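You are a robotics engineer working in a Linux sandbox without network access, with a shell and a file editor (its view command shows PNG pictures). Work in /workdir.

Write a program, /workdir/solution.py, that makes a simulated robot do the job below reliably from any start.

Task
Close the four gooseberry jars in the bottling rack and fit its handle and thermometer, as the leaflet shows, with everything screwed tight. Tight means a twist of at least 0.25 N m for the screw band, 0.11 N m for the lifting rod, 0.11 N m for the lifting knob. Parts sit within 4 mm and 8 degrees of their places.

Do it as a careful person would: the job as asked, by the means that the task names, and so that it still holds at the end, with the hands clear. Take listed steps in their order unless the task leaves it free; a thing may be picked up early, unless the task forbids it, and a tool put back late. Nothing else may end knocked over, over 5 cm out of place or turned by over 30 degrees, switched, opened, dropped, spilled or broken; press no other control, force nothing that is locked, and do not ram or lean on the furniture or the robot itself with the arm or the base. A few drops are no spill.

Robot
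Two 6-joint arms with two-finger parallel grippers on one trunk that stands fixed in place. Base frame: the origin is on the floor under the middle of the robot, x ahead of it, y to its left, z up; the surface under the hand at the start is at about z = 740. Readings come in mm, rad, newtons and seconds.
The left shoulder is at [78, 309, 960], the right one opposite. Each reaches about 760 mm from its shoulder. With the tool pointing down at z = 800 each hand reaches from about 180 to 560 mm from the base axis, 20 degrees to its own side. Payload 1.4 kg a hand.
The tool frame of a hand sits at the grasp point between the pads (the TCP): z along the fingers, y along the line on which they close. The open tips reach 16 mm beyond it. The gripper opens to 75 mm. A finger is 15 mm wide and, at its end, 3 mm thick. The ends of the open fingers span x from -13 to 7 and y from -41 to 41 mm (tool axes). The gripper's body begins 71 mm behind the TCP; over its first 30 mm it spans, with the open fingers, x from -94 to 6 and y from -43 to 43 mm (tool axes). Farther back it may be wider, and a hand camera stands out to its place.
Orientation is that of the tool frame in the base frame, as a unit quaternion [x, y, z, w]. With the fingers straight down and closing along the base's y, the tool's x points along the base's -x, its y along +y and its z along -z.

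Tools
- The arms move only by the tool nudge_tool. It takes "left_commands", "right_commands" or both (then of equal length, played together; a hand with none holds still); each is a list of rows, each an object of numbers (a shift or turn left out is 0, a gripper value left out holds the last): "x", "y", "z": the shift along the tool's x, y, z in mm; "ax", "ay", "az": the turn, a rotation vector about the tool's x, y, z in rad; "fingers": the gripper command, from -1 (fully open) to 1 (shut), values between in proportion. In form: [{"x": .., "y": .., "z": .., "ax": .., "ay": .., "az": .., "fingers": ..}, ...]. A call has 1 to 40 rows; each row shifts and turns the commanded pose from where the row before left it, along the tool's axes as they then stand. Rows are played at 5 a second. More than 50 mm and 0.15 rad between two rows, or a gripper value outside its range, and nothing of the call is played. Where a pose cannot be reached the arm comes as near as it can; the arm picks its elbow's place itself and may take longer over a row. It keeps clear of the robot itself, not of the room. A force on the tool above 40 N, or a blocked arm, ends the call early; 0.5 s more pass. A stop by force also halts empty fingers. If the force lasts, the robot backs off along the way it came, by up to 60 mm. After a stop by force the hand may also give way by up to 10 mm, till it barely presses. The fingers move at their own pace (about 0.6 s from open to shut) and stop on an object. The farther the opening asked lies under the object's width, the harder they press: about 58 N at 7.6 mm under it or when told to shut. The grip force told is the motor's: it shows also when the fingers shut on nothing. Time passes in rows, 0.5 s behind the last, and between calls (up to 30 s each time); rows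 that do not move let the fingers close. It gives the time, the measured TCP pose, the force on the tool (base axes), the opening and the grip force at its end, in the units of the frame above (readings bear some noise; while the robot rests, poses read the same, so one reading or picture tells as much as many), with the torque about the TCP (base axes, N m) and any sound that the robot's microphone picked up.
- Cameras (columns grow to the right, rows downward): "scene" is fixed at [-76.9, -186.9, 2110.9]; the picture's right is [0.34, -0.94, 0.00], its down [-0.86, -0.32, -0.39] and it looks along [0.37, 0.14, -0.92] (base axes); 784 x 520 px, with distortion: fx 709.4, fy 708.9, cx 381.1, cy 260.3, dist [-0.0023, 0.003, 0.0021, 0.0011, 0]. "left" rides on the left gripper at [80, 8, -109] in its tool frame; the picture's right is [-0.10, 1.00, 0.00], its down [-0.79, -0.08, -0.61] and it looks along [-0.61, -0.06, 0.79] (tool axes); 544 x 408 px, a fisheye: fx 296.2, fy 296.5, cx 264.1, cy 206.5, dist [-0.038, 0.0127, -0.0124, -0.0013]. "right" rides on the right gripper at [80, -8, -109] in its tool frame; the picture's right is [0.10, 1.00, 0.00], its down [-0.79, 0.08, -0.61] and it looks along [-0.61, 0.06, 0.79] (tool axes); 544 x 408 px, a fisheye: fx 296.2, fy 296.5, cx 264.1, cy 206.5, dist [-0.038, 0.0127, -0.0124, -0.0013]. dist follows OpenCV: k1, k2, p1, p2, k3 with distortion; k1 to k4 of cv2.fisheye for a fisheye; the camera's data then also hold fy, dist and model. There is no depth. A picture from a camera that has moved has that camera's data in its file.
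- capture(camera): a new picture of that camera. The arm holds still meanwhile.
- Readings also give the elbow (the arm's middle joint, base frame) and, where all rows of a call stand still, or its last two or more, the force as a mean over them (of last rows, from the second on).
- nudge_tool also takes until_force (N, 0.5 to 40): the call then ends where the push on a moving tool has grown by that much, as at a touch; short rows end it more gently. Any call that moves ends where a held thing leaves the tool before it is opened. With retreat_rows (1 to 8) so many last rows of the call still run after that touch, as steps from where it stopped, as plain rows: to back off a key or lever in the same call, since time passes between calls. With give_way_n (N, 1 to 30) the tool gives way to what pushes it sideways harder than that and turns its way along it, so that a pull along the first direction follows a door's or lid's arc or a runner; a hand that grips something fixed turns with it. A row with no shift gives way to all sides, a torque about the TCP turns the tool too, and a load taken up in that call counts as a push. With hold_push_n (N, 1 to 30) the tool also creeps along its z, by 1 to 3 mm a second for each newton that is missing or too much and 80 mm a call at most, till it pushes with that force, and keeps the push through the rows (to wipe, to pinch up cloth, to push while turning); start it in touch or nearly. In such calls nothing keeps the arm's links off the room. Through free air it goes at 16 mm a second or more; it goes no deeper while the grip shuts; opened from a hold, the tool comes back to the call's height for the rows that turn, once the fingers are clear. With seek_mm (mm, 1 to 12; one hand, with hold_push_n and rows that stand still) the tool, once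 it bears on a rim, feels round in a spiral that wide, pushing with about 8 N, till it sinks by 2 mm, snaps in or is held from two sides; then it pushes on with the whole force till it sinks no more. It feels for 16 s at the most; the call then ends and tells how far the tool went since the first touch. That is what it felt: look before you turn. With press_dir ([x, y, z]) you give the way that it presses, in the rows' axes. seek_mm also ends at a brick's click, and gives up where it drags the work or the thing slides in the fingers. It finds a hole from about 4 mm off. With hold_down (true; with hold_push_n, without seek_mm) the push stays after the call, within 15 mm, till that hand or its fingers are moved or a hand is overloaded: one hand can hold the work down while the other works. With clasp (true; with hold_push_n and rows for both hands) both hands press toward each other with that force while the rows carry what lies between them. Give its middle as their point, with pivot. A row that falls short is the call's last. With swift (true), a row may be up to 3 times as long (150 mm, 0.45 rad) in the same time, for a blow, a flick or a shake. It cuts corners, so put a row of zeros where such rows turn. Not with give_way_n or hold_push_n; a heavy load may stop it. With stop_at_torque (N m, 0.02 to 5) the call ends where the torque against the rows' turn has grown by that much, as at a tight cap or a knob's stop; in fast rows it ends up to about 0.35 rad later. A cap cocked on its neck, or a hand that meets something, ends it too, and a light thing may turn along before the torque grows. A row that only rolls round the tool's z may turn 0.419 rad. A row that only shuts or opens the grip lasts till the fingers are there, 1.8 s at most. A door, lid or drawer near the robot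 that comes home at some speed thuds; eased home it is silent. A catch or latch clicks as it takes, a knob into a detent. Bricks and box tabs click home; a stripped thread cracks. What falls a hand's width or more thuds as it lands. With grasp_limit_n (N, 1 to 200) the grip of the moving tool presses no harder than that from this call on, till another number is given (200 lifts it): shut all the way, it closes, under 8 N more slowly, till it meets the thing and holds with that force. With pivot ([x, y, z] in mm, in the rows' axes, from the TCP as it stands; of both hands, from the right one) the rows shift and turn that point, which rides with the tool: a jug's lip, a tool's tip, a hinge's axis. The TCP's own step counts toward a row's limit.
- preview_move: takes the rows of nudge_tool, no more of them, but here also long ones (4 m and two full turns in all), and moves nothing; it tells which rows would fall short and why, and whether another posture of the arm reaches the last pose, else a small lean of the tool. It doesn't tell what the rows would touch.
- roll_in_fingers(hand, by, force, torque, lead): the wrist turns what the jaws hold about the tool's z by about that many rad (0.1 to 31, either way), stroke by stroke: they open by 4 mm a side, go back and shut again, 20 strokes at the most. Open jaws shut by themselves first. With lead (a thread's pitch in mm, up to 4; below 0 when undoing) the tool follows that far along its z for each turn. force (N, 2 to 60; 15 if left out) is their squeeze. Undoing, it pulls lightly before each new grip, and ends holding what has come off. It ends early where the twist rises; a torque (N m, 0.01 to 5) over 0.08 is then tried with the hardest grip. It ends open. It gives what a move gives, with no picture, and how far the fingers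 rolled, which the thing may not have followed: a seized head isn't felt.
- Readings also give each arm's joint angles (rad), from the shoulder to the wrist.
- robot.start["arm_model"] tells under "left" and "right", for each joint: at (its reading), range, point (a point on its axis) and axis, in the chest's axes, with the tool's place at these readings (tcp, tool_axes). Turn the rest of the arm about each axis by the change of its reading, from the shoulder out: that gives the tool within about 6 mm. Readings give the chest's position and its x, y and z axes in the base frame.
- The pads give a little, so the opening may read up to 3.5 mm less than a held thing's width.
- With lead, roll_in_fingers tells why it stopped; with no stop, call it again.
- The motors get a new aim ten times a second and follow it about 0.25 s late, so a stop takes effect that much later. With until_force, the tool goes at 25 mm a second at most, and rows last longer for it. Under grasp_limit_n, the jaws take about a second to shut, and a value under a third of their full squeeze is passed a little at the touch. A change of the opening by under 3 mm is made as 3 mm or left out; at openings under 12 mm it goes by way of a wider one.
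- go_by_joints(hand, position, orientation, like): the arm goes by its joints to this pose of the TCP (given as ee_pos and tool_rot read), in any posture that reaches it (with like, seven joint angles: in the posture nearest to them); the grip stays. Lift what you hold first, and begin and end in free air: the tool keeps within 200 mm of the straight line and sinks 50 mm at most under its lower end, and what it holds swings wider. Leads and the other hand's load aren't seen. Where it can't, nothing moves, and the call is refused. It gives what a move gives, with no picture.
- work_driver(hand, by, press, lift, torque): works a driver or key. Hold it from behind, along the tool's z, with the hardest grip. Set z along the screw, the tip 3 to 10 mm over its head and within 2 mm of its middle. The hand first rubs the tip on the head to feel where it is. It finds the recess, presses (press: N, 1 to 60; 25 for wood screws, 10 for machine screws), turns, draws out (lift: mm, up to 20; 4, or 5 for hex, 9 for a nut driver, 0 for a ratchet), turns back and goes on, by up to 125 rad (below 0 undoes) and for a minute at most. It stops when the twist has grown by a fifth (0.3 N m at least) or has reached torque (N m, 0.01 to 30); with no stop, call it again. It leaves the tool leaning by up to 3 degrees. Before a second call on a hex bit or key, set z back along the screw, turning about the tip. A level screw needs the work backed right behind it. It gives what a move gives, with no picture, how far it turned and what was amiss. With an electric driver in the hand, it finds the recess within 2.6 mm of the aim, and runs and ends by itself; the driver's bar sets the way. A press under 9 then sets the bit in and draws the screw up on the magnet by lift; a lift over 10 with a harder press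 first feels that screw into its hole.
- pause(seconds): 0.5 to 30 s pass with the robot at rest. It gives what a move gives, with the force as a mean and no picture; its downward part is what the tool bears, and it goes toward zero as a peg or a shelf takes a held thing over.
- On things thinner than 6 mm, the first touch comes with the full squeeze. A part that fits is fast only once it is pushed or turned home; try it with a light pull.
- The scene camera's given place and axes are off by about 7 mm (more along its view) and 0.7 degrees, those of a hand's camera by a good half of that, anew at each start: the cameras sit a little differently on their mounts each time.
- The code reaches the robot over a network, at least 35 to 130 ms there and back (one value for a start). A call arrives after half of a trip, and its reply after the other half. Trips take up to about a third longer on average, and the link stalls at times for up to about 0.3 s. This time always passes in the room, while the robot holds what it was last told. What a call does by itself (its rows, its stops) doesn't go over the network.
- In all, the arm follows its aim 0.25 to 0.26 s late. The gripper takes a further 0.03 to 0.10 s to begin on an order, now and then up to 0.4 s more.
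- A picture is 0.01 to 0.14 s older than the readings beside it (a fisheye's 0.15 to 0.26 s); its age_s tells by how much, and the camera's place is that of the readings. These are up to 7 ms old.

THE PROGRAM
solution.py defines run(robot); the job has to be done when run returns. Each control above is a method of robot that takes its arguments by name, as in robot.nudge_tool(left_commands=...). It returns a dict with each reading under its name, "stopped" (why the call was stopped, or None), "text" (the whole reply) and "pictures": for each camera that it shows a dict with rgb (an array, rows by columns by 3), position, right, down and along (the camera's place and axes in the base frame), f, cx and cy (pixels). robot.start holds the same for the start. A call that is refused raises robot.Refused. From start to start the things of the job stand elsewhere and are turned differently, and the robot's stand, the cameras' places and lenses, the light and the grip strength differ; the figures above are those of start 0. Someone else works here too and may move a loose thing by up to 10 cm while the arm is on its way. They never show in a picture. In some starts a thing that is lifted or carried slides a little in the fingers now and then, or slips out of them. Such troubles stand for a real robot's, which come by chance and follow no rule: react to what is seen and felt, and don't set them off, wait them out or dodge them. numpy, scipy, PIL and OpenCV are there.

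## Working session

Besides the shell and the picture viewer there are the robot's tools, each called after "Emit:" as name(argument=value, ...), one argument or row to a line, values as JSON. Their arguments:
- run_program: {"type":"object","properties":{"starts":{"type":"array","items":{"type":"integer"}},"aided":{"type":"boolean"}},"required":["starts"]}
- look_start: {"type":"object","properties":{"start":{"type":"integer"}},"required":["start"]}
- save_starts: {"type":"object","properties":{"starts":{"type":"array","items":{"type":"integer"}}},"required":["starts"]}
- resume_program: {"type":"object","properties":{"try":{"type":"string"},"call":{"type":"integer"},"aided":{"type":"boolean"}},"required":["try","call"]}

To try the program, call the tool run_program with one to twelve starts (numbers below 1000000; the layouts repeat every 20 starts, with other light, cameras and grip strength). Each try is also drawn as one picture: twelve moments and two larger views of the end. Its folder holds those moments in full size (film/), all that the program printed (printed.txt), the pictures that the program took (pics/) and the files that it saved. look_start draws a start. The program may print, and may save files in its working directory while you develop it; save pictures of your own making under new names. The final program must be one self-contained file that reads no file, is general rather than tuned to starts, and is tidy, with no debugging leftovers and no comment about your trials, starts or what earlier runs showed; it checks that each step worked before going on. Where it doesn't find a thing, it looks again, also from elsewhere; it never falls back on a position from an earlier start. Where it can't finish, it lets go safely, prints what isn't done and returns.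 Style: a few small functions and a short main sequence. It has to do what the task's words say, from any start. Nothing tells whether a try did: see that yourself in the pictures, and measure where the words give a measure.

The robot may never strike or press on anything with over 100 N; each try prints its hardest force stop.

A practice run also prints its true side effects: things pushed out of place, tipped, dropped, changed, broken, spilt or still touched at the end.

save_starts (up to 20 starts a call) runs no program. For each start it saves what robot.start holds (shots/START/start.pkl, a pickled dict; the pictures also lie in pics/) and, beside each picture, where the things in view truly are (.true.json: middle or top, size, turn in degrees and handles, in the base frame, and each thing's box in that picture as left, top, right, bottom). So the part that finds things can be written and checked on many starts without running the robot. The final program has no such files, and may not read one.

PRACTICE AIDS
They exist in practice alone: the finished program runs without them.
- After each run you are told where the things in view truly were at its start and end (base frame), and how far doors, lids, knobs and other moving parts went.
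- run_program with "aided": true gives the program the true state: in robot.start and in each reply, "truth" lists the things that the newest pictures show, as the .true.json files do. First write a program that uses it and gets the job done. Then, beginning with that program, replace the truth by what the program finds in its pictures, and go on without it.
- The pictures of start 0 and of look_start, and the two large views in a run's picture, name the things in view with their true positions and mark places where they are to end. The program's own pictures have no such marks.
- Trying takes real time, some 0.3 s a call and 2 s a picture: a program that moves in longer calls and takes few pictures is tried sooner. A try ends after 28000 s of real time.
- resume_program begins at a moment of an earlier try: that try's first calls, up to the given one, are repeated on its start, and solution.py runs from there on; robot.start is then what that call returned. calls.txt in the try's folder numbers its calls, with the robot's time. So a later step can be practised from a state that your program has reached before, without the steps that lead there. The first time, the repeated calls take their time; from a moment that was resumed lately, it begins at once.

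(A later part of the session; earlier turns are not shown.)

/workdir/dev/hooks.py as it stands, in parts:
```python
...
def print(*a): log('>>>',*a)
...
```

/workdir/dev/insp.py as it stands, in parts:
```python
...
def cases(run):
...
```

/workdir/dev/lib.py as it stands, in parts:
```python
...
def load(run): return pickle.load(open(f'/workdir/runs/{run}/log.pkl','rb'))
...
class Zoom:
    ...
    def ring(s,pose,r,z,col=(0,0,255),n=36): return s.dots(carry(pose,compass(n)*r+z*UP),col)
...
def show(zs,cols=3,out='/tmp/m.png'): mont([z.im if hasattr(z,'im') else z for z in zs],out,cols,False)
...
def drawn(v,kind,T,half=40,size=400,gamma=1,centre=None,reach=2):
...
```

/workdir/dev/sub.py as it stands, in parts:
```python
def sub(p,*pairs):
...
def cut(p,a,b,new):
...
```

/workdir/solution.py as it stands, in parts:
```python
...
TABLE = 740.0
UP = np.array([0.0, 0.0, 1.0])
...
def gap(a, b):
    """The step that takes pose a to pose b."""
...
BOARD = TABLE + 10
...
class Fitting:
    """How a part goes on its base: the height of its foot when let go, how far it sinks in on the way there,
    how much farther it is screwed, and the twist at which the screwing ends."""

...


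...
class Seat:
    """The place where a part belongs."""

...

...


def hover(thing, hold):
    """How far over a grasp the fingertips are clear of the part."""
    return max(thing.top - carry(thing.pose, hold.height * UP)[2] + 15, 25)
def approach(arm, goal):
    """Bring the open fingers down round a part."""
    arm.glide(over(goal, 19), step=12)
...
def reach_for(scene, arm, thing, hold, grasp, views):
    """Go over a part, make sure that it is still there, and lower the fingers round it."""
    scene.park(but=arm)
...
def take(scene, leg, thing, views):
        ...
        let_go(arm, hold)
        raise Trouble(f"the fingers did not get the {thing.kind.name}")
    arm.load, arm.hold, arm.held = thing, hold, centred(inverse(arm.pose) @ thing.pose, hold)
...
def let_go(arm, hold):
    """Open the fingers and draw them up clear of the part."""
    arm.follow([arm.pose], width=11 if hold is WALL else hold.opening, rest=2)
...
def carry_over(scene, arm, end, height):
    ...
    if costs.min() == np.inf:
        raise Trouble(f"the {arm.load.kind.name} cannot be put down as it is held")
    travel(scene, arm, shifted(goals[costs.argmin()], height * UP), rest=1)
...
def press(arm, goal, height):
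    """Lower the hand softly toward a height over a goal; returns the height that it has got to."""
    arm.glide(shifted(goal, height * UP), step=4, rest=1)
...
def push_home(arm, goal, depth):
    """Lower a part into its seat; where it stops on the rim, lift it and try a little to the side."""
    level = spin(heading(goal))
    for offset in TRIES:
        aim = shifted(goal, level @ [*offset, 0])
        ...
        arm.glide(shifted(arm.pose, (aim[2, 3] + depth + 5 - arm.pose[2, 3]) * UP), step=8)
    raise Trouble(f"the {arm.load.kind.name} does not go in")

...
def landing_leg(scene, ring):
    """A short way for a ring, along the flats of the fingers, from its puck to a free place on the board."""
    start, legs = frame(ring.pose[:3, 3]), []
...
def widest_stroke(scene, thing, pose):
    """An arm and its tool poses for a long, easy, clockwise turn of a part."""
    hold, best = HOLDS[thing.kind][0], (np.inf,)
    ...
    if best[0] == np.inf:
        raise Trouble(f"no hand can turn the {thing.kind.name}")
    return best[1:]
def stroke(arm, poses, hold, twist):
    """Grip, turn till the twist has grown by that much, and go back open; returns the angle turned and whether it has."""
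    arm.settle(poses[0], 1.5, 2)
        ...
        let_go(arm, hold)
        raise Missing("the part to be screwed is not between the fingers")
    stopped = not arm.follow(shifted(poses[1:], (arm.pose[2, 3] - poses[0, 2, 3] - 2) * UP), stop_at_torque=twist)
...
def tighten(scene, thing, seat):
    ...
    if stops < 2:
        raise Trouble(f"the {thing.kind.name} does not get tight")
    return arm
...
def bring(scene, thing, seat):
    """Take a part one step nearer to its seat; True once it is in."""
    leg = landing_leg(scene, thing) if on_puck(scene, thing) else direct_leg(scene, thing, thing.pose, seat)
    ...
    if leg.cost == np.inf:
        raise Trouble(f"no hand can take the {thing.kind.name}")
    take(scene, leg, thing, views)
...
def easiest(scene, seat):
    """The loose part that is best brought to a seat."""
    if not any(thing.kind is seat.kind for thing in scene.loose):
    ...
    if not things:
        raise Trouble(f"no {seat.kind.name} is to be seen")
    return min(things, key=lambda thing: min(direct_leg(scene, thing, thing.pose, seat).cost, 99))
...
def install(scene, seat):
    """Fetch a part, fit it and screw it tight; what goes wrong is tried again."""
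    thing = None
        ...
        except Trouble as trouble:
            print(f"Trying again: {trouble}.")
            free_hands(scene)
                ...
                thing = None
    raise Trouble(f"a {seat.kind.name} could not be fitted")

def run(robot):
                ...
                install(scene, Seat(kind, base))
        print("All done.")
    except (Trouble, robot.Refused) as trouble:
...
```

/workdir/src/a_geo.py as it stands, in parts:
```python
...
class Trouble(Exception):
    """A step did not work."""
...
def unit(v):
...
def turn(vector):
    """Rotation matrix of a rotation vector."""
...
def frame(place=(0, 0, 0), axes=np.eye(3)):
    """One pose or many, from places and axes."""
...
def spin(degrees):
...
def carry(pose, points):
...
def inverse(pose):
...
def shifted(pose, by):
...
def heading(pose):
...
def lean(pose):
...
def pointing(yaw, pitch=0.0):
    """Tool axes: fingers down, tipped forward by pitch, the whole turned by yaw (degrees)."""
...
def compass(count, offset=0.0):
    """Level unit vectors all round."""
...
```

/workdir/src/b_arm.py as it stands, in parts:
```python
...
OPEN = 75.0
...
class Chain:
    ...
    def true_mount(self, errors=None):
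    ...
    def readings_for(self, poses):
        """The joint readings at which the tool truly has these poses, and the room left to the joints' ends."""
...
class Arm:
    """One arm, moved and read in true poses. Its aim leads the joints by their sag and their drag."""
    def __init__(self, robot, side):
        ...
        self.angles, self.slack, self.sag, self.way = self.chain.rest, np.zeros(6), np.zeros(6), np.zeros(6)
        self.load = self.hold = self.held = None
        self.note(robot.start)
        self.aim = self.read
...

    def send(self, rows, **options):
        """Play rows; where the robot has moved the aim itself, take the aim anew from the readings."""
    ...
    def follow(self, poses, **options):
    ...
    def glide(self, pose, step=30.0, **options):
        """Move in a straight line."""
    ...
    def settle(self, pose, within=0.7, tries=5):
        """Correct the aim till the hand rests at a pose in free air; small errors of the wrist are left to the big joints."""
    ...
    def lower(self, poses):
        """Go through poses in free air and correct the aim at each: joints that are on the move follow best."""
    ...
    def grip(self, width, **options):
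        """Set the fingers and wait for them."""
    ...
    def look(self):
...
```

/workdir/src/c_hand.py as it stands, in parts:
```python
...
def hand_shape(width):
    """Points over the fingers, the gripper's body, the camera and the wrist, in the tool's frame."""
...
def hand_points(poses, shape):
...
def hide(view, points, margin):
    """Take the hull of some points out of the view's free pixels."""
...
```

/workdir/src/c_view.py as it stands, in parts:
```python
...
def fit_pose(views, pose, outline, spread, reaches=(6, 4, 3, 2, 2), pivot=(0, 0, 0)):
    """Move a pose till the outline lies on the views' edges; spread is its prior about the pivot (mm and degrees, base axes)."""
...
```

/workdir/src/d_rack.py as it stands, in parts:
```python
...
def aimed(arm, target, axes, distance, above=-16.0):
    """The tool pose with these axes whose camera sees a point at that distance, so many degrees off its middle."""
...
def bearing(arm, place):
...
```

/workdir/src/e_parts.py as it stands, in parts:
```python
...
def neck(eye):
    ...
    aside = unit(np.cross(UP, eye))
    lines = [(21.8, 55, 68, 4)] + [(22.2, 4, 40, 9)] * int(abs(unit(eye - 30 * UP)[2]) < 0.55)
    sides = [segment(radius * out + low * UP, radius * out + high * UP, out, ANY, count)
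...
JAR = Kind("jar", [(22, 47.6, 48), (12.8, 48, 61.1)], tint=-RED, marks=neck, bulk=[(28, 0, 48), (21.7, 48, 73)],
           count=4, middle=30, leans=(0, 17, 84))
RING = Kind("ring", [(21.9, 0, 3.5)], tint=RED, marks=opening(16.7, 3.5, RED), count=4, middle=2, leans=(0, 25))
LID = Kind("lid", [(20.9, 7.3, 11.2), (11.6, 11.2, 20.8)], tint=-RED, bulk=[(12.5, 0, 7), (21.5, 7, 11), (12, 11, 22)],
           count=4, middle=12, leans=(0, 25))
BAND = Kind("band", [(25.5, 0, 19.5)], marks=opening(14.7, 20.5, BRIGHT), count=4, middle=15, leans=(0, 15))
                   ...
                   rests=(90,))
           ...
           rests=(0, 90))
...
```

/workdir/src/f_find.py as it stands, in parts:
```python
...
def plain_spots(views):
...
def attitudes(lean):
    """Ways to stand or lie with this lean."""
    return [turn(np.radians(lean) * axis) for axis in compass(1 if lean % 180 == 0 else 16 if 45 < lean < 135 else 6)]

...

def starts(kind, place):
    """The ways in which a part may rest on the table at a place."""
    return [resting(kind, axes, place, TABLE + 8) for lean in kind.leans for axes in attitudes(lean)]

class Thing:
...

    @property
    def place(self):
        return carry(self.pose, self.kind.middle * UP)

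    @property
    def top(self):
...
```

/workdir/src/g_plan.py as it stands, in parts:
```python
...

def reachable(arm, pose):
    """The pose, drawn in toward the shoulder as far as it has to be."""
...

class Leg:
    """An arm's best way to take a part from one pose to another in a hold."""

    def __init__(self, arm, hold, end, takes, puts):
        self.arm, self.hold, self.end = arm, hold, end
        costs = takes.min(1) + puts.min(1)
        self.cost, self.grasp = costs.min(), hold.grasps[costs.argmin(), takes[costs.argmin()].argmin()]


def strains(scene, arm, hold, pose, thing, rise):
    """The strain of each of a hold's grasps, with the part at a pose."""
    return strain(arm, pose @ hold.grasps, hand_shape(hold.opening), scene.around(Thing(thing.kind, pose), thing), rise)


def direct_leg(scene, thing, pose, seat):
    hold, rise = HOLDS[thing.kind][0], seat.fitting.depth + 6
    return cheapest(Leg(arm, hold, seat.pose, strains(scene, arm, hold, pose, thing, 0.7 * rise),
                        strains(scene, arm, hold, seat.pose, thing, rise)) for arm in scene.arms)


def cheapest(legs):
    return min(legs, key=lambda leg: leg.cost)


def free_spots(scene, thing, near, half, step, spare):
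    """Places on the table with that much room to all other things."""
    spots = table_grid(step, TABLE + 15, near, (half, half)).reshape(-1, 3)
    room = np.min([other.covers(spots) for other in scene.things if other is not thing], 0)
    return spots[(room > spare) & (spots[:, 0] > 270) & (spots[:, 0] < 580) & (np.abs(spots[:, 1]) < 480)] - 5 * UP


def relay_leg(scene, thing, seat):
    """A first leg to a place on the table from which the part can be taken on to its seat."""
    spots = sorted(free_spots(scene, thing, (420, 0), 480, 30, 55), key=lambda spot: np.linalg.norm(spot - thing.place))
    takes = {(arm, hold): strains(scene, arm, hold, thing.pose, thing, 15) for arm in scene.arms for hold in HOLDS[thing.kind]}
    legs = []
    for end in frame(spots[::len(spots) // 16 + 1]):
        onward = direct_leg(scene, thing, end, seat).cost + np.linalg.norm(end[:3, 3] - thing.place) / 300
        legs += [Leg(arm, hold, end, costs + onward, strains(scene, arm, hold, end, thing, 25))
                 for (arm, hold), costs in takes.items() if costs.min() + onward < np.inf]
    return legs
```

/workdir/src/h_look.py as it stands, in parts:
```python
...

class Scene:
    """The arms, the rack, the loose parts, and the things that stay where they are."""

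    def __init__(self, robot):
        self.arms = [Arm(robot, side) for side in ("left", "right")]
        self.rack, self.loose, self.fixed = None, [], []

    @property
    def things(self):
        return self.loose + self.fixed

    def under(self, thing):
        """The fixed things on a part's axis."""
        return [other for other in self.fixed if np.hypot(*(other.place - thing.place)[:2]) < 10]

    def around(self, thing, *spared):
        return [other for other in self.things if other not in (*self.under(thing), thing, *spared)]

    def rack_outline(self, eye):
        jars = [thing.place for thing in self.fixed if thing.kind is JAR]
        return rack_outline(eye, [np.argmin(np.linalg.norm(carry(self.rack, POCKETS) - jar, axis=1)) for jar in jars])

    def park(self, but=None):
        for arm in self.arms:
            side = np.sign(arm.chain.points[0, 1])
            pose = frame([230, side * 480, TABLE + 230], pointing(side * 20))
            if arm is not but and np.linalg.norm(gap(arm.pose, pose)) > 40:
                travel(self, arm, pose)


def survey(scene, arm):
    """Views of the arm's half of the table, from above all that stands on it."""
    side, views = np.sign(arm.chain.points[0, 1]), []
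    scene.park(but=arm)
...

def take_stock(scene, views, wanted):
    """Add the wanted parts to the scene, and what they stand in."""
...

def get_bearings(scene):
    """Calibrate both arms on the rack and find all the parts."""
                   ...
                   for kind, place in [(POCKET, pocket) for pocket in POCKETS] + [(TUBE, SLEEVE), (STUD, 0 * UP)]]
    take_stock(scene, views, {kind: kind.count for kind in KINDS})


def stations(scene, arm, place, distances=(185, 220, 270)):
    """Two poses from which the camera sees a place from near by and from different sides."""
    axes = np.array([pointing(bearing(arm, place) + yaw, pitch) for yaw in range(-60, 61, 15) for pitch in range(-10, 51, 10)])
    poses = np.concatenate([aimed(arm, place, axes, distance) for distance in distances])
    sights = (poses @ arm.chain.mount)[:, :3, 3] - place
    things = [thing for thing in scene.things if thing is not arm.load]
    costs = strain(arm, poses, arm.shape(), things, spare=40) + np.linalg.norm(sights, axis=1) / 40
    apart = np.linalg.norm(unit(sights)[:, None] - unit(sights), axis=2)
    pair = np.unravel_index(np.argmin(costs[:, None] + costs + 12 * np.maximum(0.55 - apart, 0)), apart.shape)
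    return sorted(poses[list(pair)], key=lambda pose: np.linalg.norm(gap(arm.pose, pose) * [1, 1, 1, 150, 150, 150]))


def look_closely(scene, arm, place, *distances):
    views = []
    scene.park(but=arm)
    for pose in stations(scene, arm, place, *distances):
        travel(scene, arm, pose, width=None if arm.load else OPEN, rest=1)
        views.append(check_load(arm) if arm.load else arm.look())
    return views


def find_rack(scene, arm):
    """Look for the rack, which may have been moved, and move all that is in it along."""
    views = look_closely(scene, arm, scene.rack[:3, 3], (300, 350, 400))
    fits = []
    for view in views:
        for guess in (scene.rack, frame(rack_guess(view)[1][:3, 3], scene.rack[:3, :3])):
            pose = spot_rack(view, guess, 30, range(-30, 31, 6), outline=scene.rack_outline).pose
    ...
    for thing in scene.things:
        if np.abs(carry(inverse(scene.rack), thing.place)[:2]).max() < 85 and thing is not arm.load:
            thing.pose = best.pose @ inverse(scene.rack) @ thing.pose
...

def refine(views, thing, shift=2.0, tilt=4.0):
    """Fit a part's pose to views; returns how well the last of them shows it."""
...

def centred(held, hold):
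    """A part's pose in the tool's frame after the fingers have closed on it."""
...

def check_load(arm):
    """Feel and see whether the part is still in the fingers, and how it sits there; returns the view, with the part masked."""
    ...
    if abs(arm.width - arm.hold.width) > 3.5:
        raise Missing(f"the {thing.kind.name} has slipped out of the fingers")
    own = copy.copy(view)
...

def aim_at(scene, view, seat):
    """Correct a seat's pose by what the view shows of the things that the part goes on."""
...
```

```bash
cd /workdir && cat > /tmp/a.py <<'EOF'
from insp import *
Z=[]
for run,i in (('038_start8',3),('038_start9',2),('038_start8',12)):
    kd,d,V,t=list(cases(run))[i];P=carry(d['pose'],kd.middle*UP)
    s,p=best_match(V,kd,starts(kd,P+[5,-4,0]));print(t,'old',lean(d['pose']),likeness(V,kd,d['pose']),'new',lean(p),s,np.max(slide(V,kd,p)))
    R=[]
    for ax in compass(12):
        q=resting(kd,turn(np.radians(14)*ax),P,TABLE);sc=slide(V,kd,q,SHIFTS,2);q2=fit_pose(V,shifted(q,SHIFTS[sc.argmax()]),kd.outline,[4,4,4,8,8,8],(5,4,3,2),kd.middle*UP).pose
        R.append((likeness(V,kd,q2),q2));print(f'{sc.max():.2f}>{R[-1][0]:.2f} l{lean(q2):.0f}',end=' | ')
    print();q=max(R,key=lambda r:r[0])[1]
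    for v in V: Z+=[drawn(v,kd,p,50,300,centre=kd.middle+8),drawn(v,kd,q,50,300,centre=kd.middle+8)]
show(Z,4)
EOF
dev/py /tmp/a.py
```

```text
{'name': 'gooseberry jar', 'centre': [586.0, -275.0, 781.0], 'size': [52.0, 60.0, 73.0], 'yaw': -118.0, 'tilt': 12, 'foot_top_z': [737.0, 824.0], 'box': [508, 248, 541, 289]} old 9.696962565705086 0.15094385 new 6.144798201890071e-05 0.10655536 0.037383564
0.03>0.08 l12 | 0.03>0.11 l11 | 0.04>0.16 l11 | 0.09>0.18 l13 | 0.05>0.15 l13 | 0.03>0.09 l15 | 0.02>0.10 l13 | 0.03>0.08 l13 | 0.03>0.08 l13 | 0.02>0.08 l18 | 0.03>0.08 l17 | 0.02>0.08 l14 | 
{'name': 'gooseberry jar', 'centre': [624.0, -149.0, 782.0], 'size': [52.0, 60.0, 73.0], 'yaw': -136.0, 'tilt': 16, 'foot_top_z': [737.0, 828.0], 'box': [375, 114, 403, 151]} old 14.385338217025685 0.15690018 new 0.00014855661444781895 0.10677845 0.017299103
0.01>0.09 l12 | 0.02>0.07 l14 | 0.03>0.08 l12 | 0.07>0.16 l15 | 0.03>0.11 l13 | 0.02>0.07 l12 | 0.02>0.06 l16 | 0.01>0.06 l15 | 0.01>0.08 l15 | 0.02>0.07 l14 | 0.01>0.09 l12 | 0.01>0.09 l15 | 
{'name': 'glass lid', 'centre': [360.0, 160.0, 761.0], 'size': [43.0, 43.0, 22.0], 'yaw': -90.0, 'tilt': 0, 'foot_top_z': [750.0, 772.0], 'box': [279, 215, 300, 232]} old 5.9953607902436135 0.07317451 new 3.778852697667841e-05 0.048898753 0.048898753
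0.05>0.04 l10 | 0.04>0.03 l6 | 0.04>0.04 l7 | 0.04>0.04 l10 | 0.04>0.01 l7 | 0.07>0.02 l17 | 0.06>0.04 l18 | 0.08>0.03 l19 | 0.07>0.04 l14 | 0.06>0.03 l12 | 0.06>0.05 l10 | 0.05>0.03 l15 | 
```

View /tmp/m.png

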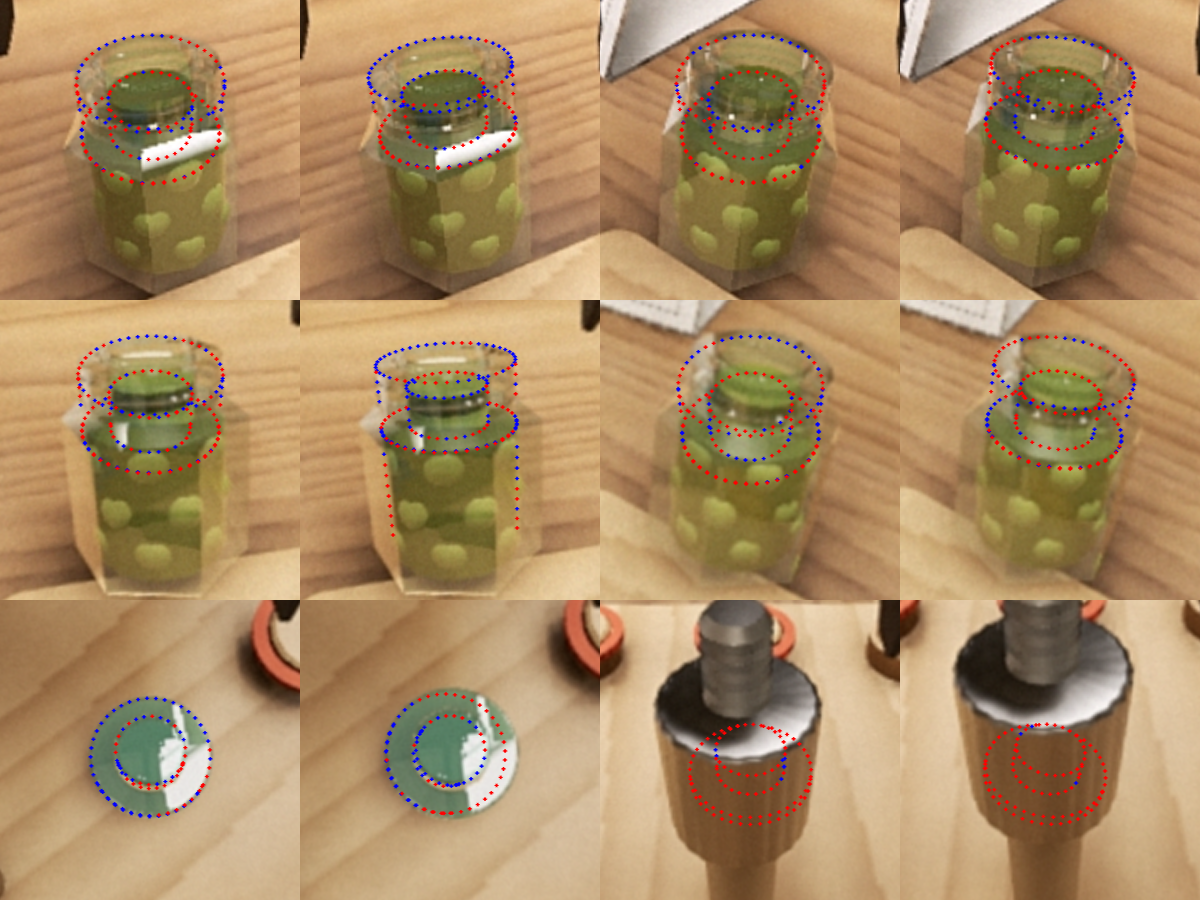

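```bash
cd /workdir && cat > /tmp/e.py <<'EOF'
from sub import *
sub('src/f_find.py','16 if 45 < lean < 135 else 6)','16 if 45 < lean < 135 else 10)')
sub('src/e_parts.py','[2]) < 0.55)','[2]) < 0.75)','leans=(0, 17, 84)','leans=(0, 14, 84)')
# ---------------- planning
cut('src/g_plan.py','STEEP =','def reachable','''ACROSS = Hold(2, 43.9, 200, 53, range(-10, 41, 5), pad=(-1, 0, 4))
WALL = Hold(0.5, 5.4, 10, 22, pad=(3, -19.3, 15))
HOLDS = {  # the first one serves to fit the part
    JAR: [Hold(33, 51.7, 30, 72, step=60), Hold(60, 43.2, 200, 66, range(-70, 71, 10))],
    RING: [WALL],
    LID: [Hold(18.5, 23.5, 20, 37)],
    BAND: [Hold(15, 51, 25, 70)],
    THERMOMETER: [Hold(131, 16.5, 30, 34), Hold(85, 12.6, 30, 30, range(-90, 91, 10))],
    ROD: [Hold(96, 19.5, 30, 38), Hold(60, 11.6, 30, 30, range(-90, 91, 10))],
    KNOB: [Hold(21, 36.7, 25, 56), Hold(7, 20.7, 30, 38, range(100, 171, 10)), Hold(21, 36.7, 25, 56, range(70, 151, 10))]}


def off_body(points):
    """How far points are from the trunk and from the shoulders' columns."""
    x, y, z = np.moveaxis(points, -1, 0)
    return np.minimum(np.maximum(x - 170, z - 844), np.hypot(np.hypot(x - 60, np.abs(y) - 300), np.maximum(z - 912, 0)) - 95)


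def clearance(poses, shape, things):
    """How far a shape (points in the tool's frame) keeps from things, boards and robot in each pose, up to 40 mm."""
    points = hand_points(poses, shape)
    gaps = np.minimum(points[..., 2] - np.where(shape[:, 2] > -5, TABLE - 6, BOARD), np.minimum(off_body(points), 40))
    for thing in things:
        hull = carry(thing.pose, thing.kind.hull)
        near = ((points > hull.min(0) - 40) & (points < hull.max(0) + 40)).all(-1)
        gaps[near] = np.minimum(gaps[near], thing.covers(points[near]))
    return (gaps - 3 * (shape[:, 2] < -30)).min(-1)


def strain(arm, poses, shape, things, rise=0, spare=12):
    """How awkward tool poses are: near the joints' ends, near things, or leaning; inf where they will not do."""
    angles, room = arm.chain.readings_for(poses)
    room = np.minimum(room, arm.chain.readings_for(shifted(poses, rise * UP))[1] + 0.02) if rise else room
    room = np.minimum(room, np.minimum((poses[..., 0, 3] - 205) / 100, 1.3 - arm.outward * angles[..., 0]))
    clear = np.zeros(room.shape)
    clear[room > 0.03] = clearance(poses[room > 0.03], shape, things)
    cost = (6 * np.maximum(0.4 - room, 0) + 3 * np.maximum(1 - clear / spare, 0) ** 2 + 2 * np.arccos(-poses[..., 2, 2].clip(-1, 1)) ** 2
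            + 0.3 * angles[..., 5] ** 2 + 0.5 * (angles[..., 4] - np.pi / 2) ** 2)
    return np.where(clear > spare / 6, cost, np.inf)


''')
cut('src/g_plan.py','class Leg:',None,'''class Leg:
    """An arm's best way to take a part from one pose to another in a hold."""

    def __init__(self, arm, hold, end, takes, puts):
        self.arm, self.hold, self.end = arm, hold, end
        costs = takes.min(1) + puts.min(1)
        self.cost, self.grasp = costs.min(), hold.grasps[costs.argmin(), takes[costs.argmin()].argmin()]


def cheapest(legs):
    return min(legs, key=lambda leg: leg.cost)


def strains(scene, arm, hold, pose, thing, rise):
    """The strain of each of a hold's grasps, with the part at a pose; those that have failed there count more."""
    poses = pose @ hold.grasps
    costs = strain(arm, poses, hand_shape(hold.opening), scene.around(Thing(thing.kind, pose), thing), rise)
    for failed in arm.failed:
        costs = costs + 2 * np.exp(-((poses - failed)[..., :3, :] ** 2 * [4, 4, 4, 0.002]).sum((-1, -2)))
    return costs


def fitter(scene, thing, seat):
    """A function that gives the best leg from any pose of a part to its seat."""
    hold, rise = HOLDS[thing.kind][0], seat.fitting.depth + 6
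    puts = {arm: strains(scene, arm, hold, seat.pose, thing, rise) for arm in scene.arms}
    return lambda pose: cheapest(Leg(arm, hold, seat.pose, strains(scene, arm, hold, pose, thing, 0.7 * rise), puts[arm]) for arm in puts)


def free_spots(scene, thing):
    """Some plain places with room for a part, well apart from each other, those nearest to it first."""
    room = np.min([other.covers(scene.spots + 10 * UP) for other in scene.things if other is not thing], 0)
    spots = []
    for spot in sorted(scene.spots[room > min(60, np.median(room))], key=lambda spot: np.linalg.norm(spot - thing.place)):
        if all(np.linalg.norm(spot - other) > 70 for other in spots):
            spots.append(spot)
    return spots


def rest_poses(kind, spots):
    """The ways in which a part can be put down at some spots, were they on a board."""
    return [resting(kind, axes, spot + axes @ UP * (kind.middle - kind.bulk[-1, 2] / 2), BOARD)
            for spot in spots for lean in kind.rests for axes in attitudes(lean)[::2]]


def relay_legs(scene, thing, onward):
    """First legs to places on the table from which the part can be taken on to its seat."""
    takes = {(arm, hold): strains(scene, arm, hold, thing.pose, thing, 15) for arm in scene.arms for hold in HOLDS[thing.kind]}
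    legs = []
    for end in rest_poses(thing.kind, free_spots(scene, thing)[:10]):
        firsts = [Leg(arm, hold, end, costs, strains(scene, arm, hold, end, thing, 25)) for (arm, hold), costs in takes.items()
                  if costs.min() < np.inf]
        if firsts and cheapest(firsts).cost < np.inf:
            legs.append(cheapest(firsts))
            legs[-1].cost += min(onward(end).cost, 50) + np.linalg.norm(end[:3, 3] - thing.place) / 300
    return legs
''')
sub('src/b_arm.py','        self.load = self.hold = self.held = None\n','        self.outward, self.failed = np.sign(self.chain.points[0, 1]), []\n        self.load = self.hold = self.held = None\n',
'''    def send(''','''    @property
    def holding(self):
        return bool(self.load) and abs(self.width - self.hold.width) < 3.5

    def send(''')
# ---------------- looking
cut('src/h_look.py','class Scene:','    def rack_outline','''class Scene:
    """The arms, the rack, the loose parts, the things that stay where they are, and plain spots on the table."""

    def __init__(self, robot):
        self.arms = [Arm(robot, side) for side in ("left", "right")]
        self.rack, self.loose, self.fixed, self.spots = None, [], [], None

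    @property
    def things(self):
        return self.loose + self.fixed

    def under(self, thing):
        """The fixed things on a part's axis."""
        return [other for other in self.fixed if np.hypot(*(other.place - thing.place)[:2]) < 3]

    def around(self, thing, *spared):
        return [other for other in self.things if other not in (*self.under(thing), thing, *spared)]

    def nearer_arm(self, place):
        return min(self.arms, key=lambda arm: np.linalg.norm(place - arm.chain.points[0]))

    def note_stand(self, thing):
        """Keep track of the puck or the holder that a part is on."""
        stand, level = STANDS.get(thing.kind, (None, 0))
        if lean(thing.pose) < 3 and abs(thing.pose[2, 3] - level) < 3:
            others = [other for other in self.fixed if other.kind is not stand or np.hypot(*(other.place - thing.place)[:2]) > 35]
            self.fixed = others + [Thing(stand, thing.pose)]

''')
sub('src/h_look.py','''            side = np.sign(arm.chain.points[0, 1])
            pose = frame([230, side * 480, TABLE + 230], pointing(side * 20))
''','''            pose = frame([230, arm.outward * 480, TABLE + 230], pointing(arm.outward * 20))
''','side, views = np.sign(arm.chain.points[0, 1]), []','side, views = arm.outward, []')
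cut('src/h_look.py','def take_stock','def get_bearings','''def take_stock(scene, views):
    """Add the parts that are unaccounted for to the scene."""
    wanted = {kind: kind.count - sum(thing.kind is kind for thing in scene.things) for kind in KINDS}
    for thing in find_things(views, scene.rack, wanted, scene.things):
        scene.loose.append(thing)
        scene.note_stand(thing)
    scene.spots = plain_spots(views)


''')
sub('src/h_look.py','take_stock(scene, views, {kind: kind.count for kind in KINDS})','take_stock(scene, views)')
cut('src/h_look.py','def stations','def find_rack','''def stations(scene, arm, place, distances=(185, 220, 270)):
    """Two poses from which the camera has a free view of a place, from near by and from different sides."""
    axes = np.array([pointing(bearing(arm, place) + yaw, pitch) for yaw in range(-60, 61, 15) for pitch in range(-10, 51, 10)])
    poses = np.concatenate([aimed(arm, place, axes, distance) for distance in distances])
    sights = (poses @ arm.chain.mount)[:, :3, 3] - place
    things = [thing for thing in scene.things if thing is not arm.load]
    costs = strain(arm, poses, arm.shape(), things, spare=40) + np.linalg.norm(sights, axis=1) / 40
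    if costs.min() == np.inf:
        raise Trouble(f"the {arm.side} camera cannot be brought to look at {np.round(place)}")
    for thing in things:
        if np.hypot(*(thing.place - place)[:2]) > 20:
            costs += np.maximum(22 - thing.covers(place + sights[:, None] * np.linspace(0.2, 1, 12)[:, None]).min(1), 0) / 5
    apart = np.linalg.norm(unit(sights)[:, None] - unit(sights), axis=2)
    pair = np.unravel_index(np.argmin(costs[:, None] + costs + 12 * np.maximum(0.55 - apart, 0)), apart.shape)
    return sorted(poses[list(pair)], key=lambda pose: np.linalg.norm(gap(arm.pose, pose) * [1, 1, 1, 150, 150, 150]))


def look_closely(scene, arm, place, *distances):
    views = []
    scene.park(but=arm)
    for pose in stations(scene, arm, place, *distances):
        travel(scene, arm, pose, width=None if arm.load else OPEN, rest=1)
        views.append(check_load(arm) if arm.load else arm.look())
    return views


''')
sub('src/h_look.py','if np.abs(carry(inverse(scene.rack), thing.place)[:2]).max() < 85 and thing is not arm.load:','if in_rack(scene.rack, thing.place) and thing is not arm.load:')
cut('src/h_look.py','def refine','def centred','''def refine(views, thing, spread):
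    """Fit a part's pose to views; returns how well the last of them shows it."""
    thing.pose = fit_pose(views, thing.pose, thing.kind.outline, spread, (5, 4, 3, 2, 2), thing.kind.middle * UP).pose
    return likeness(views[-1:], thing.kind, thing.pose)


def inspect(scene, arm, thing):
    """Look at a loose part from near by and measure its pose; returns the views."""
    views = look_closely(scene, arm, thing.place)
    poses = [thing.pose] + starts(thing.kind, thing.place, thing.pose[2, 3] if in_rack(scene.rack, thing.place) else TABLE + 8)
    score, pose = best_match(views, thing.kind, poses)
    if score < (0.11 if thing.kind is JAR else 0.07):
        raise Missing(f"the {thing.kind.name} is not where it was")
    thing.pose = turn_to_flats(views, pose) if thing.kind is JAR else pose
    scene.note_stand(thing)
    return views


''')
sub('src/f_find.py','''def starts(kind, place):
    """The ways in which a part may rest on the table at a place."""
    return [resting(kind, axes, place, TABLE + 8)''','''def starts(kind, place, level=TABLE + 8):
    """The ways in which a part may rest at a place."""
    return [resting(kind, axes, place, level)''')
cut('src/h_look.py','def check_load','def aim_at','''def check_load(arm, sinking=12):
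    """Feel whether the part is still in the fingers and see how far it has slid; returns the view, with the part masked."""
    thing, view = arm.load, arm.look()
    if not arm.holding:
        raise Trouble(f"the {thing.kind.name} has slipped out of the fingers")
    own = copy.copy(view)
    own.pose = arm.chain.true_mount()
    if thing.kind is not JAR:
        depths = np.arange(sinking + 1)
        shifts = -np.outer(depths, arm.pose[2, :3] * [1, 0, 1])
        start = shifted(arm.held, shifts[np.argmax(slide([own], thing.kind, arm.held, shifts) - 0.004 * depths)])
        arm.held = fit_pose([own], start, thing.kind.outline, [0.6, 0.3, 0.6, 0.4, 0.8, 0.4], (4, 3, 2, 2), arm.hold.height * UP).pose
    thing.pose = arm.pose @ arm.held
    hide(view, carry(thing.pose, thing.kind.hull), 2)
    return view


def rack_moved(scene, view):
    """Whether a view shows that the rack is not where it is thought to be."""
    fit = fit_pose([view], scene.rack, scene.rack_outline, [2, 2, 0.7, 0.1, 0.1, 0.5], (5, 4, 3, 2, 2))
    return fit.share < 0.45 and fit.count > 25 * fit.share


''')
EOF
dev/py /tmp/e.py
cat > src/i_work.py <<'EOF'


# ---------------------------------------------------------------- handling the parts

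class Fitting:
    """How a part goes on its base: the height of its foot when let go, how far it sinks in on the way there,
    how much farther it is screwed, by about what angle, and the twist at which the screwing ends."""

    def __init__(self, base, height, depth, thread=0, angle=0, twist=0):
        self.base, self.height, self.depth, self.thread, self.angle, self.twist = base, height, depth, thread, angle, twist


FITTINGS = {JAR: Fitting(POCKET, 8, 20), RING: Fitting(JAR, 70, 3), LID: Fitting(JAR, 65, 8),
            BAND: Fitting(JAR, 64, 12, 6, 555, 0.35), THERMOMETER: Fitting(TUBE, 8, 42),
            ROD: Fitting(STUD, 27, 6, 7.5, 2150, 0.2), KNOB: Fitting(ROD, 116.5, 4.5, 7.5, 2150, 0.2)}
TRIES = [(0, 0), (1.5, 0), (-1.5, 0), (0, 1.5), (0, -1.5), (3, 0), (-3, 0), (1.8, 1.8), (-1.8, -1.8), (1.8, -1.8), (-1.8, 1.8)]
ASIDE = (0, 4.5)


class Seat:
    """The place where a part belongs."""

    def __init__(self, kind, base):
        self.kind, self.base, self.fitting = kind, base, FITTINGS[kind]

    @property
    def pose(self):
        return self.base.pose @ frame(self.fitting.height * UP)

    def has(self, thing):
        miss = thing.place - Thing(self.kind, self.pose).place
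        return np.hypot(*miss[:2]) < 3 and -4 - self.fitting.thread < miss[2] < 3.5 and lean(thing.pose) < 7


def hover(thing, hold):
    """How far over a grasp the fingertips are clear of the part."""
    return max(thing.top - carry(thing.pose, hold.height * UP)[2] + 15, 25)


def approach(arm, goal):
    """Bring the open fingers down round a part."""
    arm.glide(over(goal, 19), step=12)
    arm.lower(over(goal, [12, 5.5, 0]))
    arm.settle(goal, 1.2, 3)


def reach_for(scene, arm, thing, hold, grasp, views):
    """Go over a part, make sure that it is still there, and lower the fingers round it."""
    scene.park(but=arm)
    travel(scene, arm, over(thing.pose @ grasp, hover(thing, hold)), width=hold.opening, rest=1)
    views = [view for view in views if view.chain is arm.chain] + [arm.look()]
    if refine(views, thing, STANDING if lean(thing.pose) < 0.1 else [2] * 6) < 0:
        raise Trouble(f"the {thing.kind.name} is no longer under the hand")
    goal = thing.pose @ grasp
    approach(arm, over(goal, 3) if hold is WALL else goal)
    if hold is WALL:
        arm.glide(over(goal, -2), step=4)


def take(scene, leg, thing, views):
    arm, hold = leg.arm, leg.hold
    reach_for(scene, arm, thing, hold, leg.grasp, views)
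    arm.grip(0, grasp_limit_n=hold.force)
    if abs(arm.width - hold.width) > 2.5:
        arm.failed.append(thing.pose @ leg.grasp)
        let_go(arm, hold)
        raise Trouble(f"the fingers did not get the {thing.kind.name}")
    arm.load, arm.hold, arm.held = thing, hold, centred(inverse(arm.pose) @ thing.pose, hold)
    check_load(arm, 0)
    arm.glide(over(arm.pose, 40 if thing.kind is THERMOMETER else 14), step=8)
    arm.glide(reachable(arm, shifted(arm.pose, 12 * UP)), rest=1)
    if not arm.holding:
        raise Trouble(f"the {thing.kind.name} has slipped out of the fingers")


def let_go(arm, hold):
    """Open the fingers and draw them up clear of the part."""
    arm.follow([arm.pose], width=11 if hold is WALL else hold.opening, rest=2, grasp_limit_n=200)
    arm.load = None
    arm.glide(over(arm.pose, 12), step=8)
    arm.glide(reachable(arm, over(arm.pose, 35)), step=15, width=OPEN if hold is WALL else None, rest=1)


def carry_over(scene, arm, end, height, rise):
    """Bring the held part to that height over a pose; returns how it is to be turned there, and a view from there."""
    spins = frame(axes=np.array([spin(yaw) for yaw in arm.hold.yaws]))
    goals = end @ spins @ inverse(arm.held)
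    things = scene.around(Thing(arm.load.kind, end), arm.load)
    costs = [strain(arm, goals, hand_shape(arm.hold.opening), things, *margins) for margins in ((rise, 12), (0, 1))]
    costs = np.minimum(costs[0], costs[1] + 50)
    if costs.min() == np.inf:
        raise Trouble(f"the {arm.load.kind.name} cannot be put down as it is held")
    travel(scene, arm, shifted(goals[costs.argmin()], height * UP), rest=1)
    return spins[costs.argmin()], check_load(arm)


def press(arm, goal, height):
    """Lower the hand softly toward a height over a goal; returns the height that it has got to."""
    arm.glide(shifted(goal, height * UP), step=4, rest=1)
    return arm.pose[2, 3] - goal[2, 3]


def push_home(arm, goal, depth, by_touch):
    """Lower a part into its seat; where it stops on the rim, lift it and try a little to the side.

    A seat too shallow to tell by the height alone is told by a first touch beside it."""
    rim, first = None if by_touch else depth, True
    for offset in [ASIDE] * by_touch + TRIES + [ASIDE] * by_touch:
        aim = shifted(goal, spin(heading(goal)) @ [*offset, 0])
        arm.glide(shifted(aim, (depth + (17 if first else 11)) * UP), step=12, rest=1)
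        arm.lower(shifted(aim, np.outer(depth + np.array([10, 4] if first else [4]), UP)))
        height, first = press(arm, aim, max(depth - 8, -3)), False
        if -3 < depth - 8 and height < depth - 4:
            height = press(arm, aim, -3)
        if not arm.holding:
            raise Trouble(f"the {arm.load.kind.name} has slipped out of the fingers")
        rim = max(height, rim or 0) if by_touch else rim
        if height < rim - max(depth / 2, 2.3):
            return
        arm.glide(shifted(arm.pose, (aim[2, 3] + depth + 5 - arm.pose[2, 3]) * UP), step=8)
    raise Trouble(f"the {arm.load.kind.name} does not go in")


def put_in(scene, arm, seat):
    thing, depth = arm.load, seat.fitting.depth
    height = max(depth + 32, max(other.top for other in scene.fixed if other.kind in (POCKET, JAR, LID)) + 12 - seat.pose[2, 3])
    turned, view = carry_over(scene, arm, seat.pose, height, depth + 8)
    if rack_moved(scene, view):
        find_rack(scene, arm)
        turned, view = carry_over(scene, arm, seat.pose, height, depth + 8)
    goal = aim_at(scene, view, seat) @ turned @ inverse(arm.held)
    if thing.kind is RING:
        arm.glide(shifted(goal, 20 * UP), step=12, rest=1)
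        arm.lower(shifted(goal, np.outer([13, 7], UP)))
        press(arm, goal, 0)
    else:
        push_home(arm, goal, depth, thing.kind in (ROD, KNOB))
    thing.pose = seat.pose
    let_go(arm, arm.hold)


def put_down(scene, arm, end):
    """Lower the held part till it rests on the table or on a board, and let go."""
    thing = arm.load
    goal = end @ carry_over(scene, arm, end, 30, 25)[0] @ inverse(arm.held)
    arm.lower(shifted(goal, np.outer([18, 7], UP)))
    for height in (-5, -10, -15):
        if press(arm, goal, height) > height + 3:
            break
    thing.pose = arm.pose @ arm.held
    let_go(arm, arm.hold)


def landing_leg(scene, ring):
    """A short way for a ring, along the flats of the fingers, from its puck to a free place on the board."""
    start, legs = frame(ring.pose[:3, 3]), []
    middle = np.mean([thing.place for thing in scene.fixed if thing.kind in (PUCK, HOLDER)] or [ring.place], 0)
    takes = {arm: strains(scene, arm, ACROSS, start, ring, 25) for arm in scene.arms}
    for way in compass(12, 15):
        end = shifted(start, 52 * way)
        room = min(other.covers(end[:3, 3] - 6 * UP) for other in scene.around(ring))
        cost = np.linalg.norm(end[:3, 3] - middle) / 10 + max(30 - room, 0) / 2
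        cost = cost + np.where(np.abs(ACROSS.grasps[..., :3, 1] @ way) < 0.05, 0, np.inf)
        for arm in scene.arms:
            costs = takes[arm] + cost + strains(scene, arm, ACROSS, shifted(end, 3 * UP), ring, 25)
            legs.append(Leg(arm, ACROSS, end, costs, np.zeros(costs.shape)))
    return cheapest(legs)


def hop(scene, ring, leg, views):
    """Lift a ring off the boss of its puck and set it on the board in one quick move: gripped across, it soon creeps out."""
    arm, way = leg.arm, unit(leg.end[:3, 3] - ring.pose[:3, 3])
    ring.pose = frame(ring.pose[:3, 3])
    reach_for(scene, arm, ring, ACROSS, leg.grasp, views)
    poses = shifted(arm.pose, np.array([along * way + height * UP for along, height in ((0, 20), (45, 18), (52, 3))]))
    arm.grip(41.2, grasp_limit_n=200)
    if not arm.follow(poses):
        arm.follow(poses[-1:])
    let_go(arm, ACROSS)
    ring.pose = frame([*leg.end[:2, 3], BOARD])


def widest_stroke(scene, thing, pose):
    """An arm and its tool poses for a long, easy, clockwise turn of a part."""
    hold, best = HOLDS[thing.kind][0], (np.inf,)
    for arm in scene.arms:
        costs = worst = strains(scene, arm, hold, pose, thing, 12)
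        for count in range(2, 26):
            worst = np.maximum(worst, np.roll(costs, count - 1, 1))
            pitch, first = np.unravel_index(worst.argmin(), worst.shape)
            if worst.min() + 40 / count < best[0]:
                best = worst.min() + 40 / count, arm, pose @ hold.grasps[pitch, first - np.arange(count)]
    if best[0] == np.inf:
        raise Trouble(f"no hand can turn the {thing.kind.name}")
    return best[1:]


def stroke(arm, poses, hold, twist):
    """Grip, turn till the twist has grown by that much, and go back open; returns the angle turned and whether it has."""
    arm.settle(poses[0], 1.5, 2)
    arm.grip(0, grasp_limit_n=200)
    if abs(arm.width - hold.width) > 3.5:
        let_go(arm, hold)
        raise Trouble("the part to be screwed is not between the fingers")
    stopped = not arm.follow(shifted(poses[1:], (arm.pose[2, 3] - poses[0, 2, 3] - 2) * UP), stop_at_torque=twist)
    reached = np.argmin([np.linalg.norm(gap(arm.pose, pose)[3:]) for pose in poses])
    arm.follow([arm.pose], width=hold.opening - 4, rest=1)
    arm.follow(poses[reached::-1])
    return reached * hold.yaws[1], stopped


def tighten(scene, thing, seat):
    """Screw a part down till strokes in a row end at its twist: two, or more where that comes early."""
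    hold, fitting = HOLDS[thing.kind][0], seat.fitting
    end = shifted(seat.pose, -fitting.thread * UP)
    arm, poses = widest_stroke(scene, thing, end)
    scene.park(but=arm)
    travel(scene, arm, over(poses[0], hover(thing, hold) + fitting.thread), width=hold.opening, rest=1)
    check_seated(arm, thing, seat)
    approach(arm, poses[0])
    total, stops = 0, 0
    while stops < (2 if total > 0.8 * fitting.angle else 4) and total < fitting.angle + 900:
        angle, stopped = stroke(arm, poses, hold, fitting.twist)
        total, stops = total + angle + 5, stops + 1 if stopped else 0
    thing.pose = end
    let_go(arm, hold)
    if stops < 2:
        raise Trouble(f"the {thing.kind.name} does not get tight")
    check_seated(arm, thing, seat)


def check_seated(arm, thing, seat):
    """Look whether a part sits where it belongs."""
    seen = Thing(thing.kind, thing.pose)
    if refine([arm.look()], seen, [1.5, 1.5, 1, 3, 3, 3]) < 0 or not seat.has(seen):
        raise Trouble(f"the {thing.kind.name} does not seem to sit right")


def next_leg(scene, thing, seat):
    """The leg to a part's seat; for a ring on its puck, the one that takes it off."""
    leg = fitter(scene, thing, seat)(thing.pose)
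    raised = thing.kind is RING and thing.pose[2, 3] > BOARD + 6 and not in_rack(scene.rack, thing.place)
    on_puck = any(other.kind is PUCK for other in scene.under(thing))
    return landing_leg(scene, thing) if raised and (on_puck or leg.cost == np.inf) else leg


def bring(scene, thing, seat):
    """Take a part one step nearer to its seat; True once it is in."""
    leg = next_leg(scene, thing, seat)
    views = inspect(scene, leg.arm if leg.cost < np.inf else scene.nearer_arm(thing.place), thing)
    if seat.has(thing):
        thing.pose = seat.pose
        return True
    leg = direct = next_leg(scene, thing, seat)
    if direct.cost == np.inf:
        leg = cheapest([direct] + relay_legs(scene, thing, fitter(scene, thing, seat)))
    if leg.cost == np.inf:
        raise Trouble(f"no hand can take the {thing.kind.name}")
    if leg.hold is ACROSS:
        hop(scene, thing, leg, views)
        return False
    take(scene, leg, thing, views)
    if leg is not direct:
        put_down(scene, leg.arm, leg.end)
        return False
    put_in(scene, leg.arm, seat)
    check_seated(leg.arm, thing, seat)
    return True
EOF
cat > src/j_job.py <<'EOF'


# ---------------------------------------------------------------- the job

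def search_again(scene):
    """Look over the whole table for the parts that are unaccounted for."""
    views = [view for arm in scene.arms for view in survey(scene, arm)]
    scene.loose = [thing for thing in scene.loose if likeness(nearest_views(views, thing.place, 4), thing.kind, thing.pose) > 0.03]
    take_stock(scene, views)


def easiest(scene, seat):
    """The loose part that is best brought to a seat."""
    if sum(thing.kind is seat.kind for thing in scene.things) < seat.kind.count:
        search_again(scene)
    things = [thing for thing in scene.loose if thing.kind is seat.kind]
    if not things:
        raise Trouble(f"no {seat.kind.name} is to be seen")
    return min(things, key=lambda thing: fitter(scene, thing, seat)(thing.pose).cost)


def free_hands(scene):
    """Put down what a hand still holds; what has slipped out lies somewhere under the hand."""
    for arm in scene.arms:
        if arm.holding:
            ends = rest_poses(arm.load.kind, free_spots(scene, arm.load)[:6])
            shape, spins = arm.shape(), frame(axes=np.array([spin(yaw) for yaw in arm.hold.yaws]))
            put_down(scene, arm, min(ends, key=lambda end: strain(arm, end @ spins @ inverse(arm.held), shape, [], 25).min()))
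        elif arm.load:
            pose = arm.pose @ arm.held
            arm.load.pose = resting(arm.load.kind, pose[:3, :3], carry(pose, arm.load.kind.middle * UP), BOARD)
            arm.load = None


def install(scene, seat):
    """Fetch a part, fit it and screw it tight; what goes wrong is tried again."""
    thing, troubled = None, False
    for _ in range(12):
        try:
            if troubled:
                free_hands(scene)
                if thing and in_rack(scene.rack, thing.place):
                    find_rack(scene, scene.nearer_arm(thing.place))
            thing, troubled = thing or easiest(scene, seat), False
            if bring(scene, thing, seat):
                if seat.fitting.twist:
                    tighten(scene, thing, seat)
                scene.loose.remove(thing)
                scene.fixed.append(thing)
                return
        except Trouble as trouble:
            print(f"Trying again: {trouble}.")
            troubled = True
            if isinstance(trouble, Missing):
                scene.loose.remove(thing)
                thing = None
    raise Trouble(f"a {seat.kind.name} could not be fitted")


def clear_away(scene):
    """Leave the hands empty and out of the way."""
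    try:
        free_hands(scene)
        scene.park()
    except Trouble as trouble:
        print(f"The hands are not clear: {trouble}.")


def run(robot):
    scene = Scene(robot)
    try:
        get_bearings(scene)
        for kind in KINDS:
            for base in [thing for thing in scene.fixed if thing.kind is FITTINGS[kind].base]:
                install(scene, Seat(kind, base))
        print("All done.")
    except (Trouble, robot.Refused) as trouble:
        lacking = {kind.name: kind.count - sum(thing.kind is kind for thing in scene.fixed) for kind in KINDS}
        print(f"Not finished: {trouble}. Still to be fitted:", ", ".join(f"{n} x {name}" for name, n in lacking.items() if n))
    clear_away(scene)
EOF
(dev/py det.py 0 1 2 3 4 5 6 7 8 9 > /tmp/o1 2>&1 &  dev/py det.py 10 11 12 13 14 15 16 18 19 > /tmp/o2 2>&1; wait); cat /tmp/o1 /tmp/o2 | sed 's/gooseberry //g;s/rubber //g;s/\.0//g;s/ rod \[.*\]//;s/jar4.*kno1 [0-9]*//'; dev/py insp.py jar 038_start1 038_start8 038_start9
```

```text
0  [] knob [367. 373. 760.] 0 34
1  [] knob [465. 395. 760.] 0 62
2  [('jar', [594, -266, 766], 90)] knob [ 333. -113.  760.] 0 36
3  [] knob [460. 176. 770.] 0 37
4  [('jar', [439, -321, 776], 0)] knob [476. 444. 759.] 0 61
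5  [] knob [442. 297. 760.] 0 35
6  [] knob [586. 597. 752.] 179 32
7  [('jar', [510, -36, 773], 79), ('screw band', [460, -233, 760], 0)] jar:79/0 knob [513. 387. 770.] 0 36
8  [] jar:12/0 knob [340. 352. 760.] 0 43
9  [('glass lid', [410, 310, 761], 0), ('jar', [624, -149, 782], 16), ('ring', [485, 235, 764], 0), ('ring', [560, 235, 764], 0), ('glass lid', [544, 481, 751], 0), ('bottling thermometer', [560, 385, 821], 0), ('screw band', [315, -247, 760], 0)] knob [482. 405. 770.] 0 75
10  [('screw band', [410, -333, 760], 0)] knob [639. 279. 753.] 92 37
11  [] knob [502. 374. 752.] 177 36
12  [] jar:13/0 knob [282. 392. 751.] 179 37
13  [('glass lid', [281, 301, 752], 5), ('glass lid', [500, 377, 751], 0)] knob [421. 427. 760.] 0 37
14  [] lid:36/26 knob [ 375. -110.  760.] 0 36
15  [] jar:25/19 knob [611. 511. 754.] 178 33
16  [('screw band', [679, -554, 750], 0)] knob [ 333. -109.  760.] 0 34
18  [] knob [397. 395. 760.] 0 34
19  [] knob [337. 481. 760.] 0 33
038_start1 jar 21 l0/0 [-1 -4  1] | jar 19 l0/? [  0   0 751] | jar 23 l14/14 [ 0 -3  1] | jar 20 l15/? [  0   0 749] | jar 22 l14/? [  0   0 747] | jar 23 l0/0 [ 0 -5  1] | jar 18 l0/0 [ 1 -4  0]
038_start8 jar 22 l0/0 [-1  0  0] | jar 23 l1/0 [-2 -1  4] | jar 17 l0/0 [ 0 -1  1] | jar 20 l13/12 [-3 -1 -2]
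038_start9 jar 25 l10/9 [-2 -3  1] | jar 19 l0/0 [-2 -1  0] | jar 14 l4/16 [ 1 -3 -3] | jar 19 l0/? [  0   0 739] | jar 19 l0/? [  0   0 739]
```

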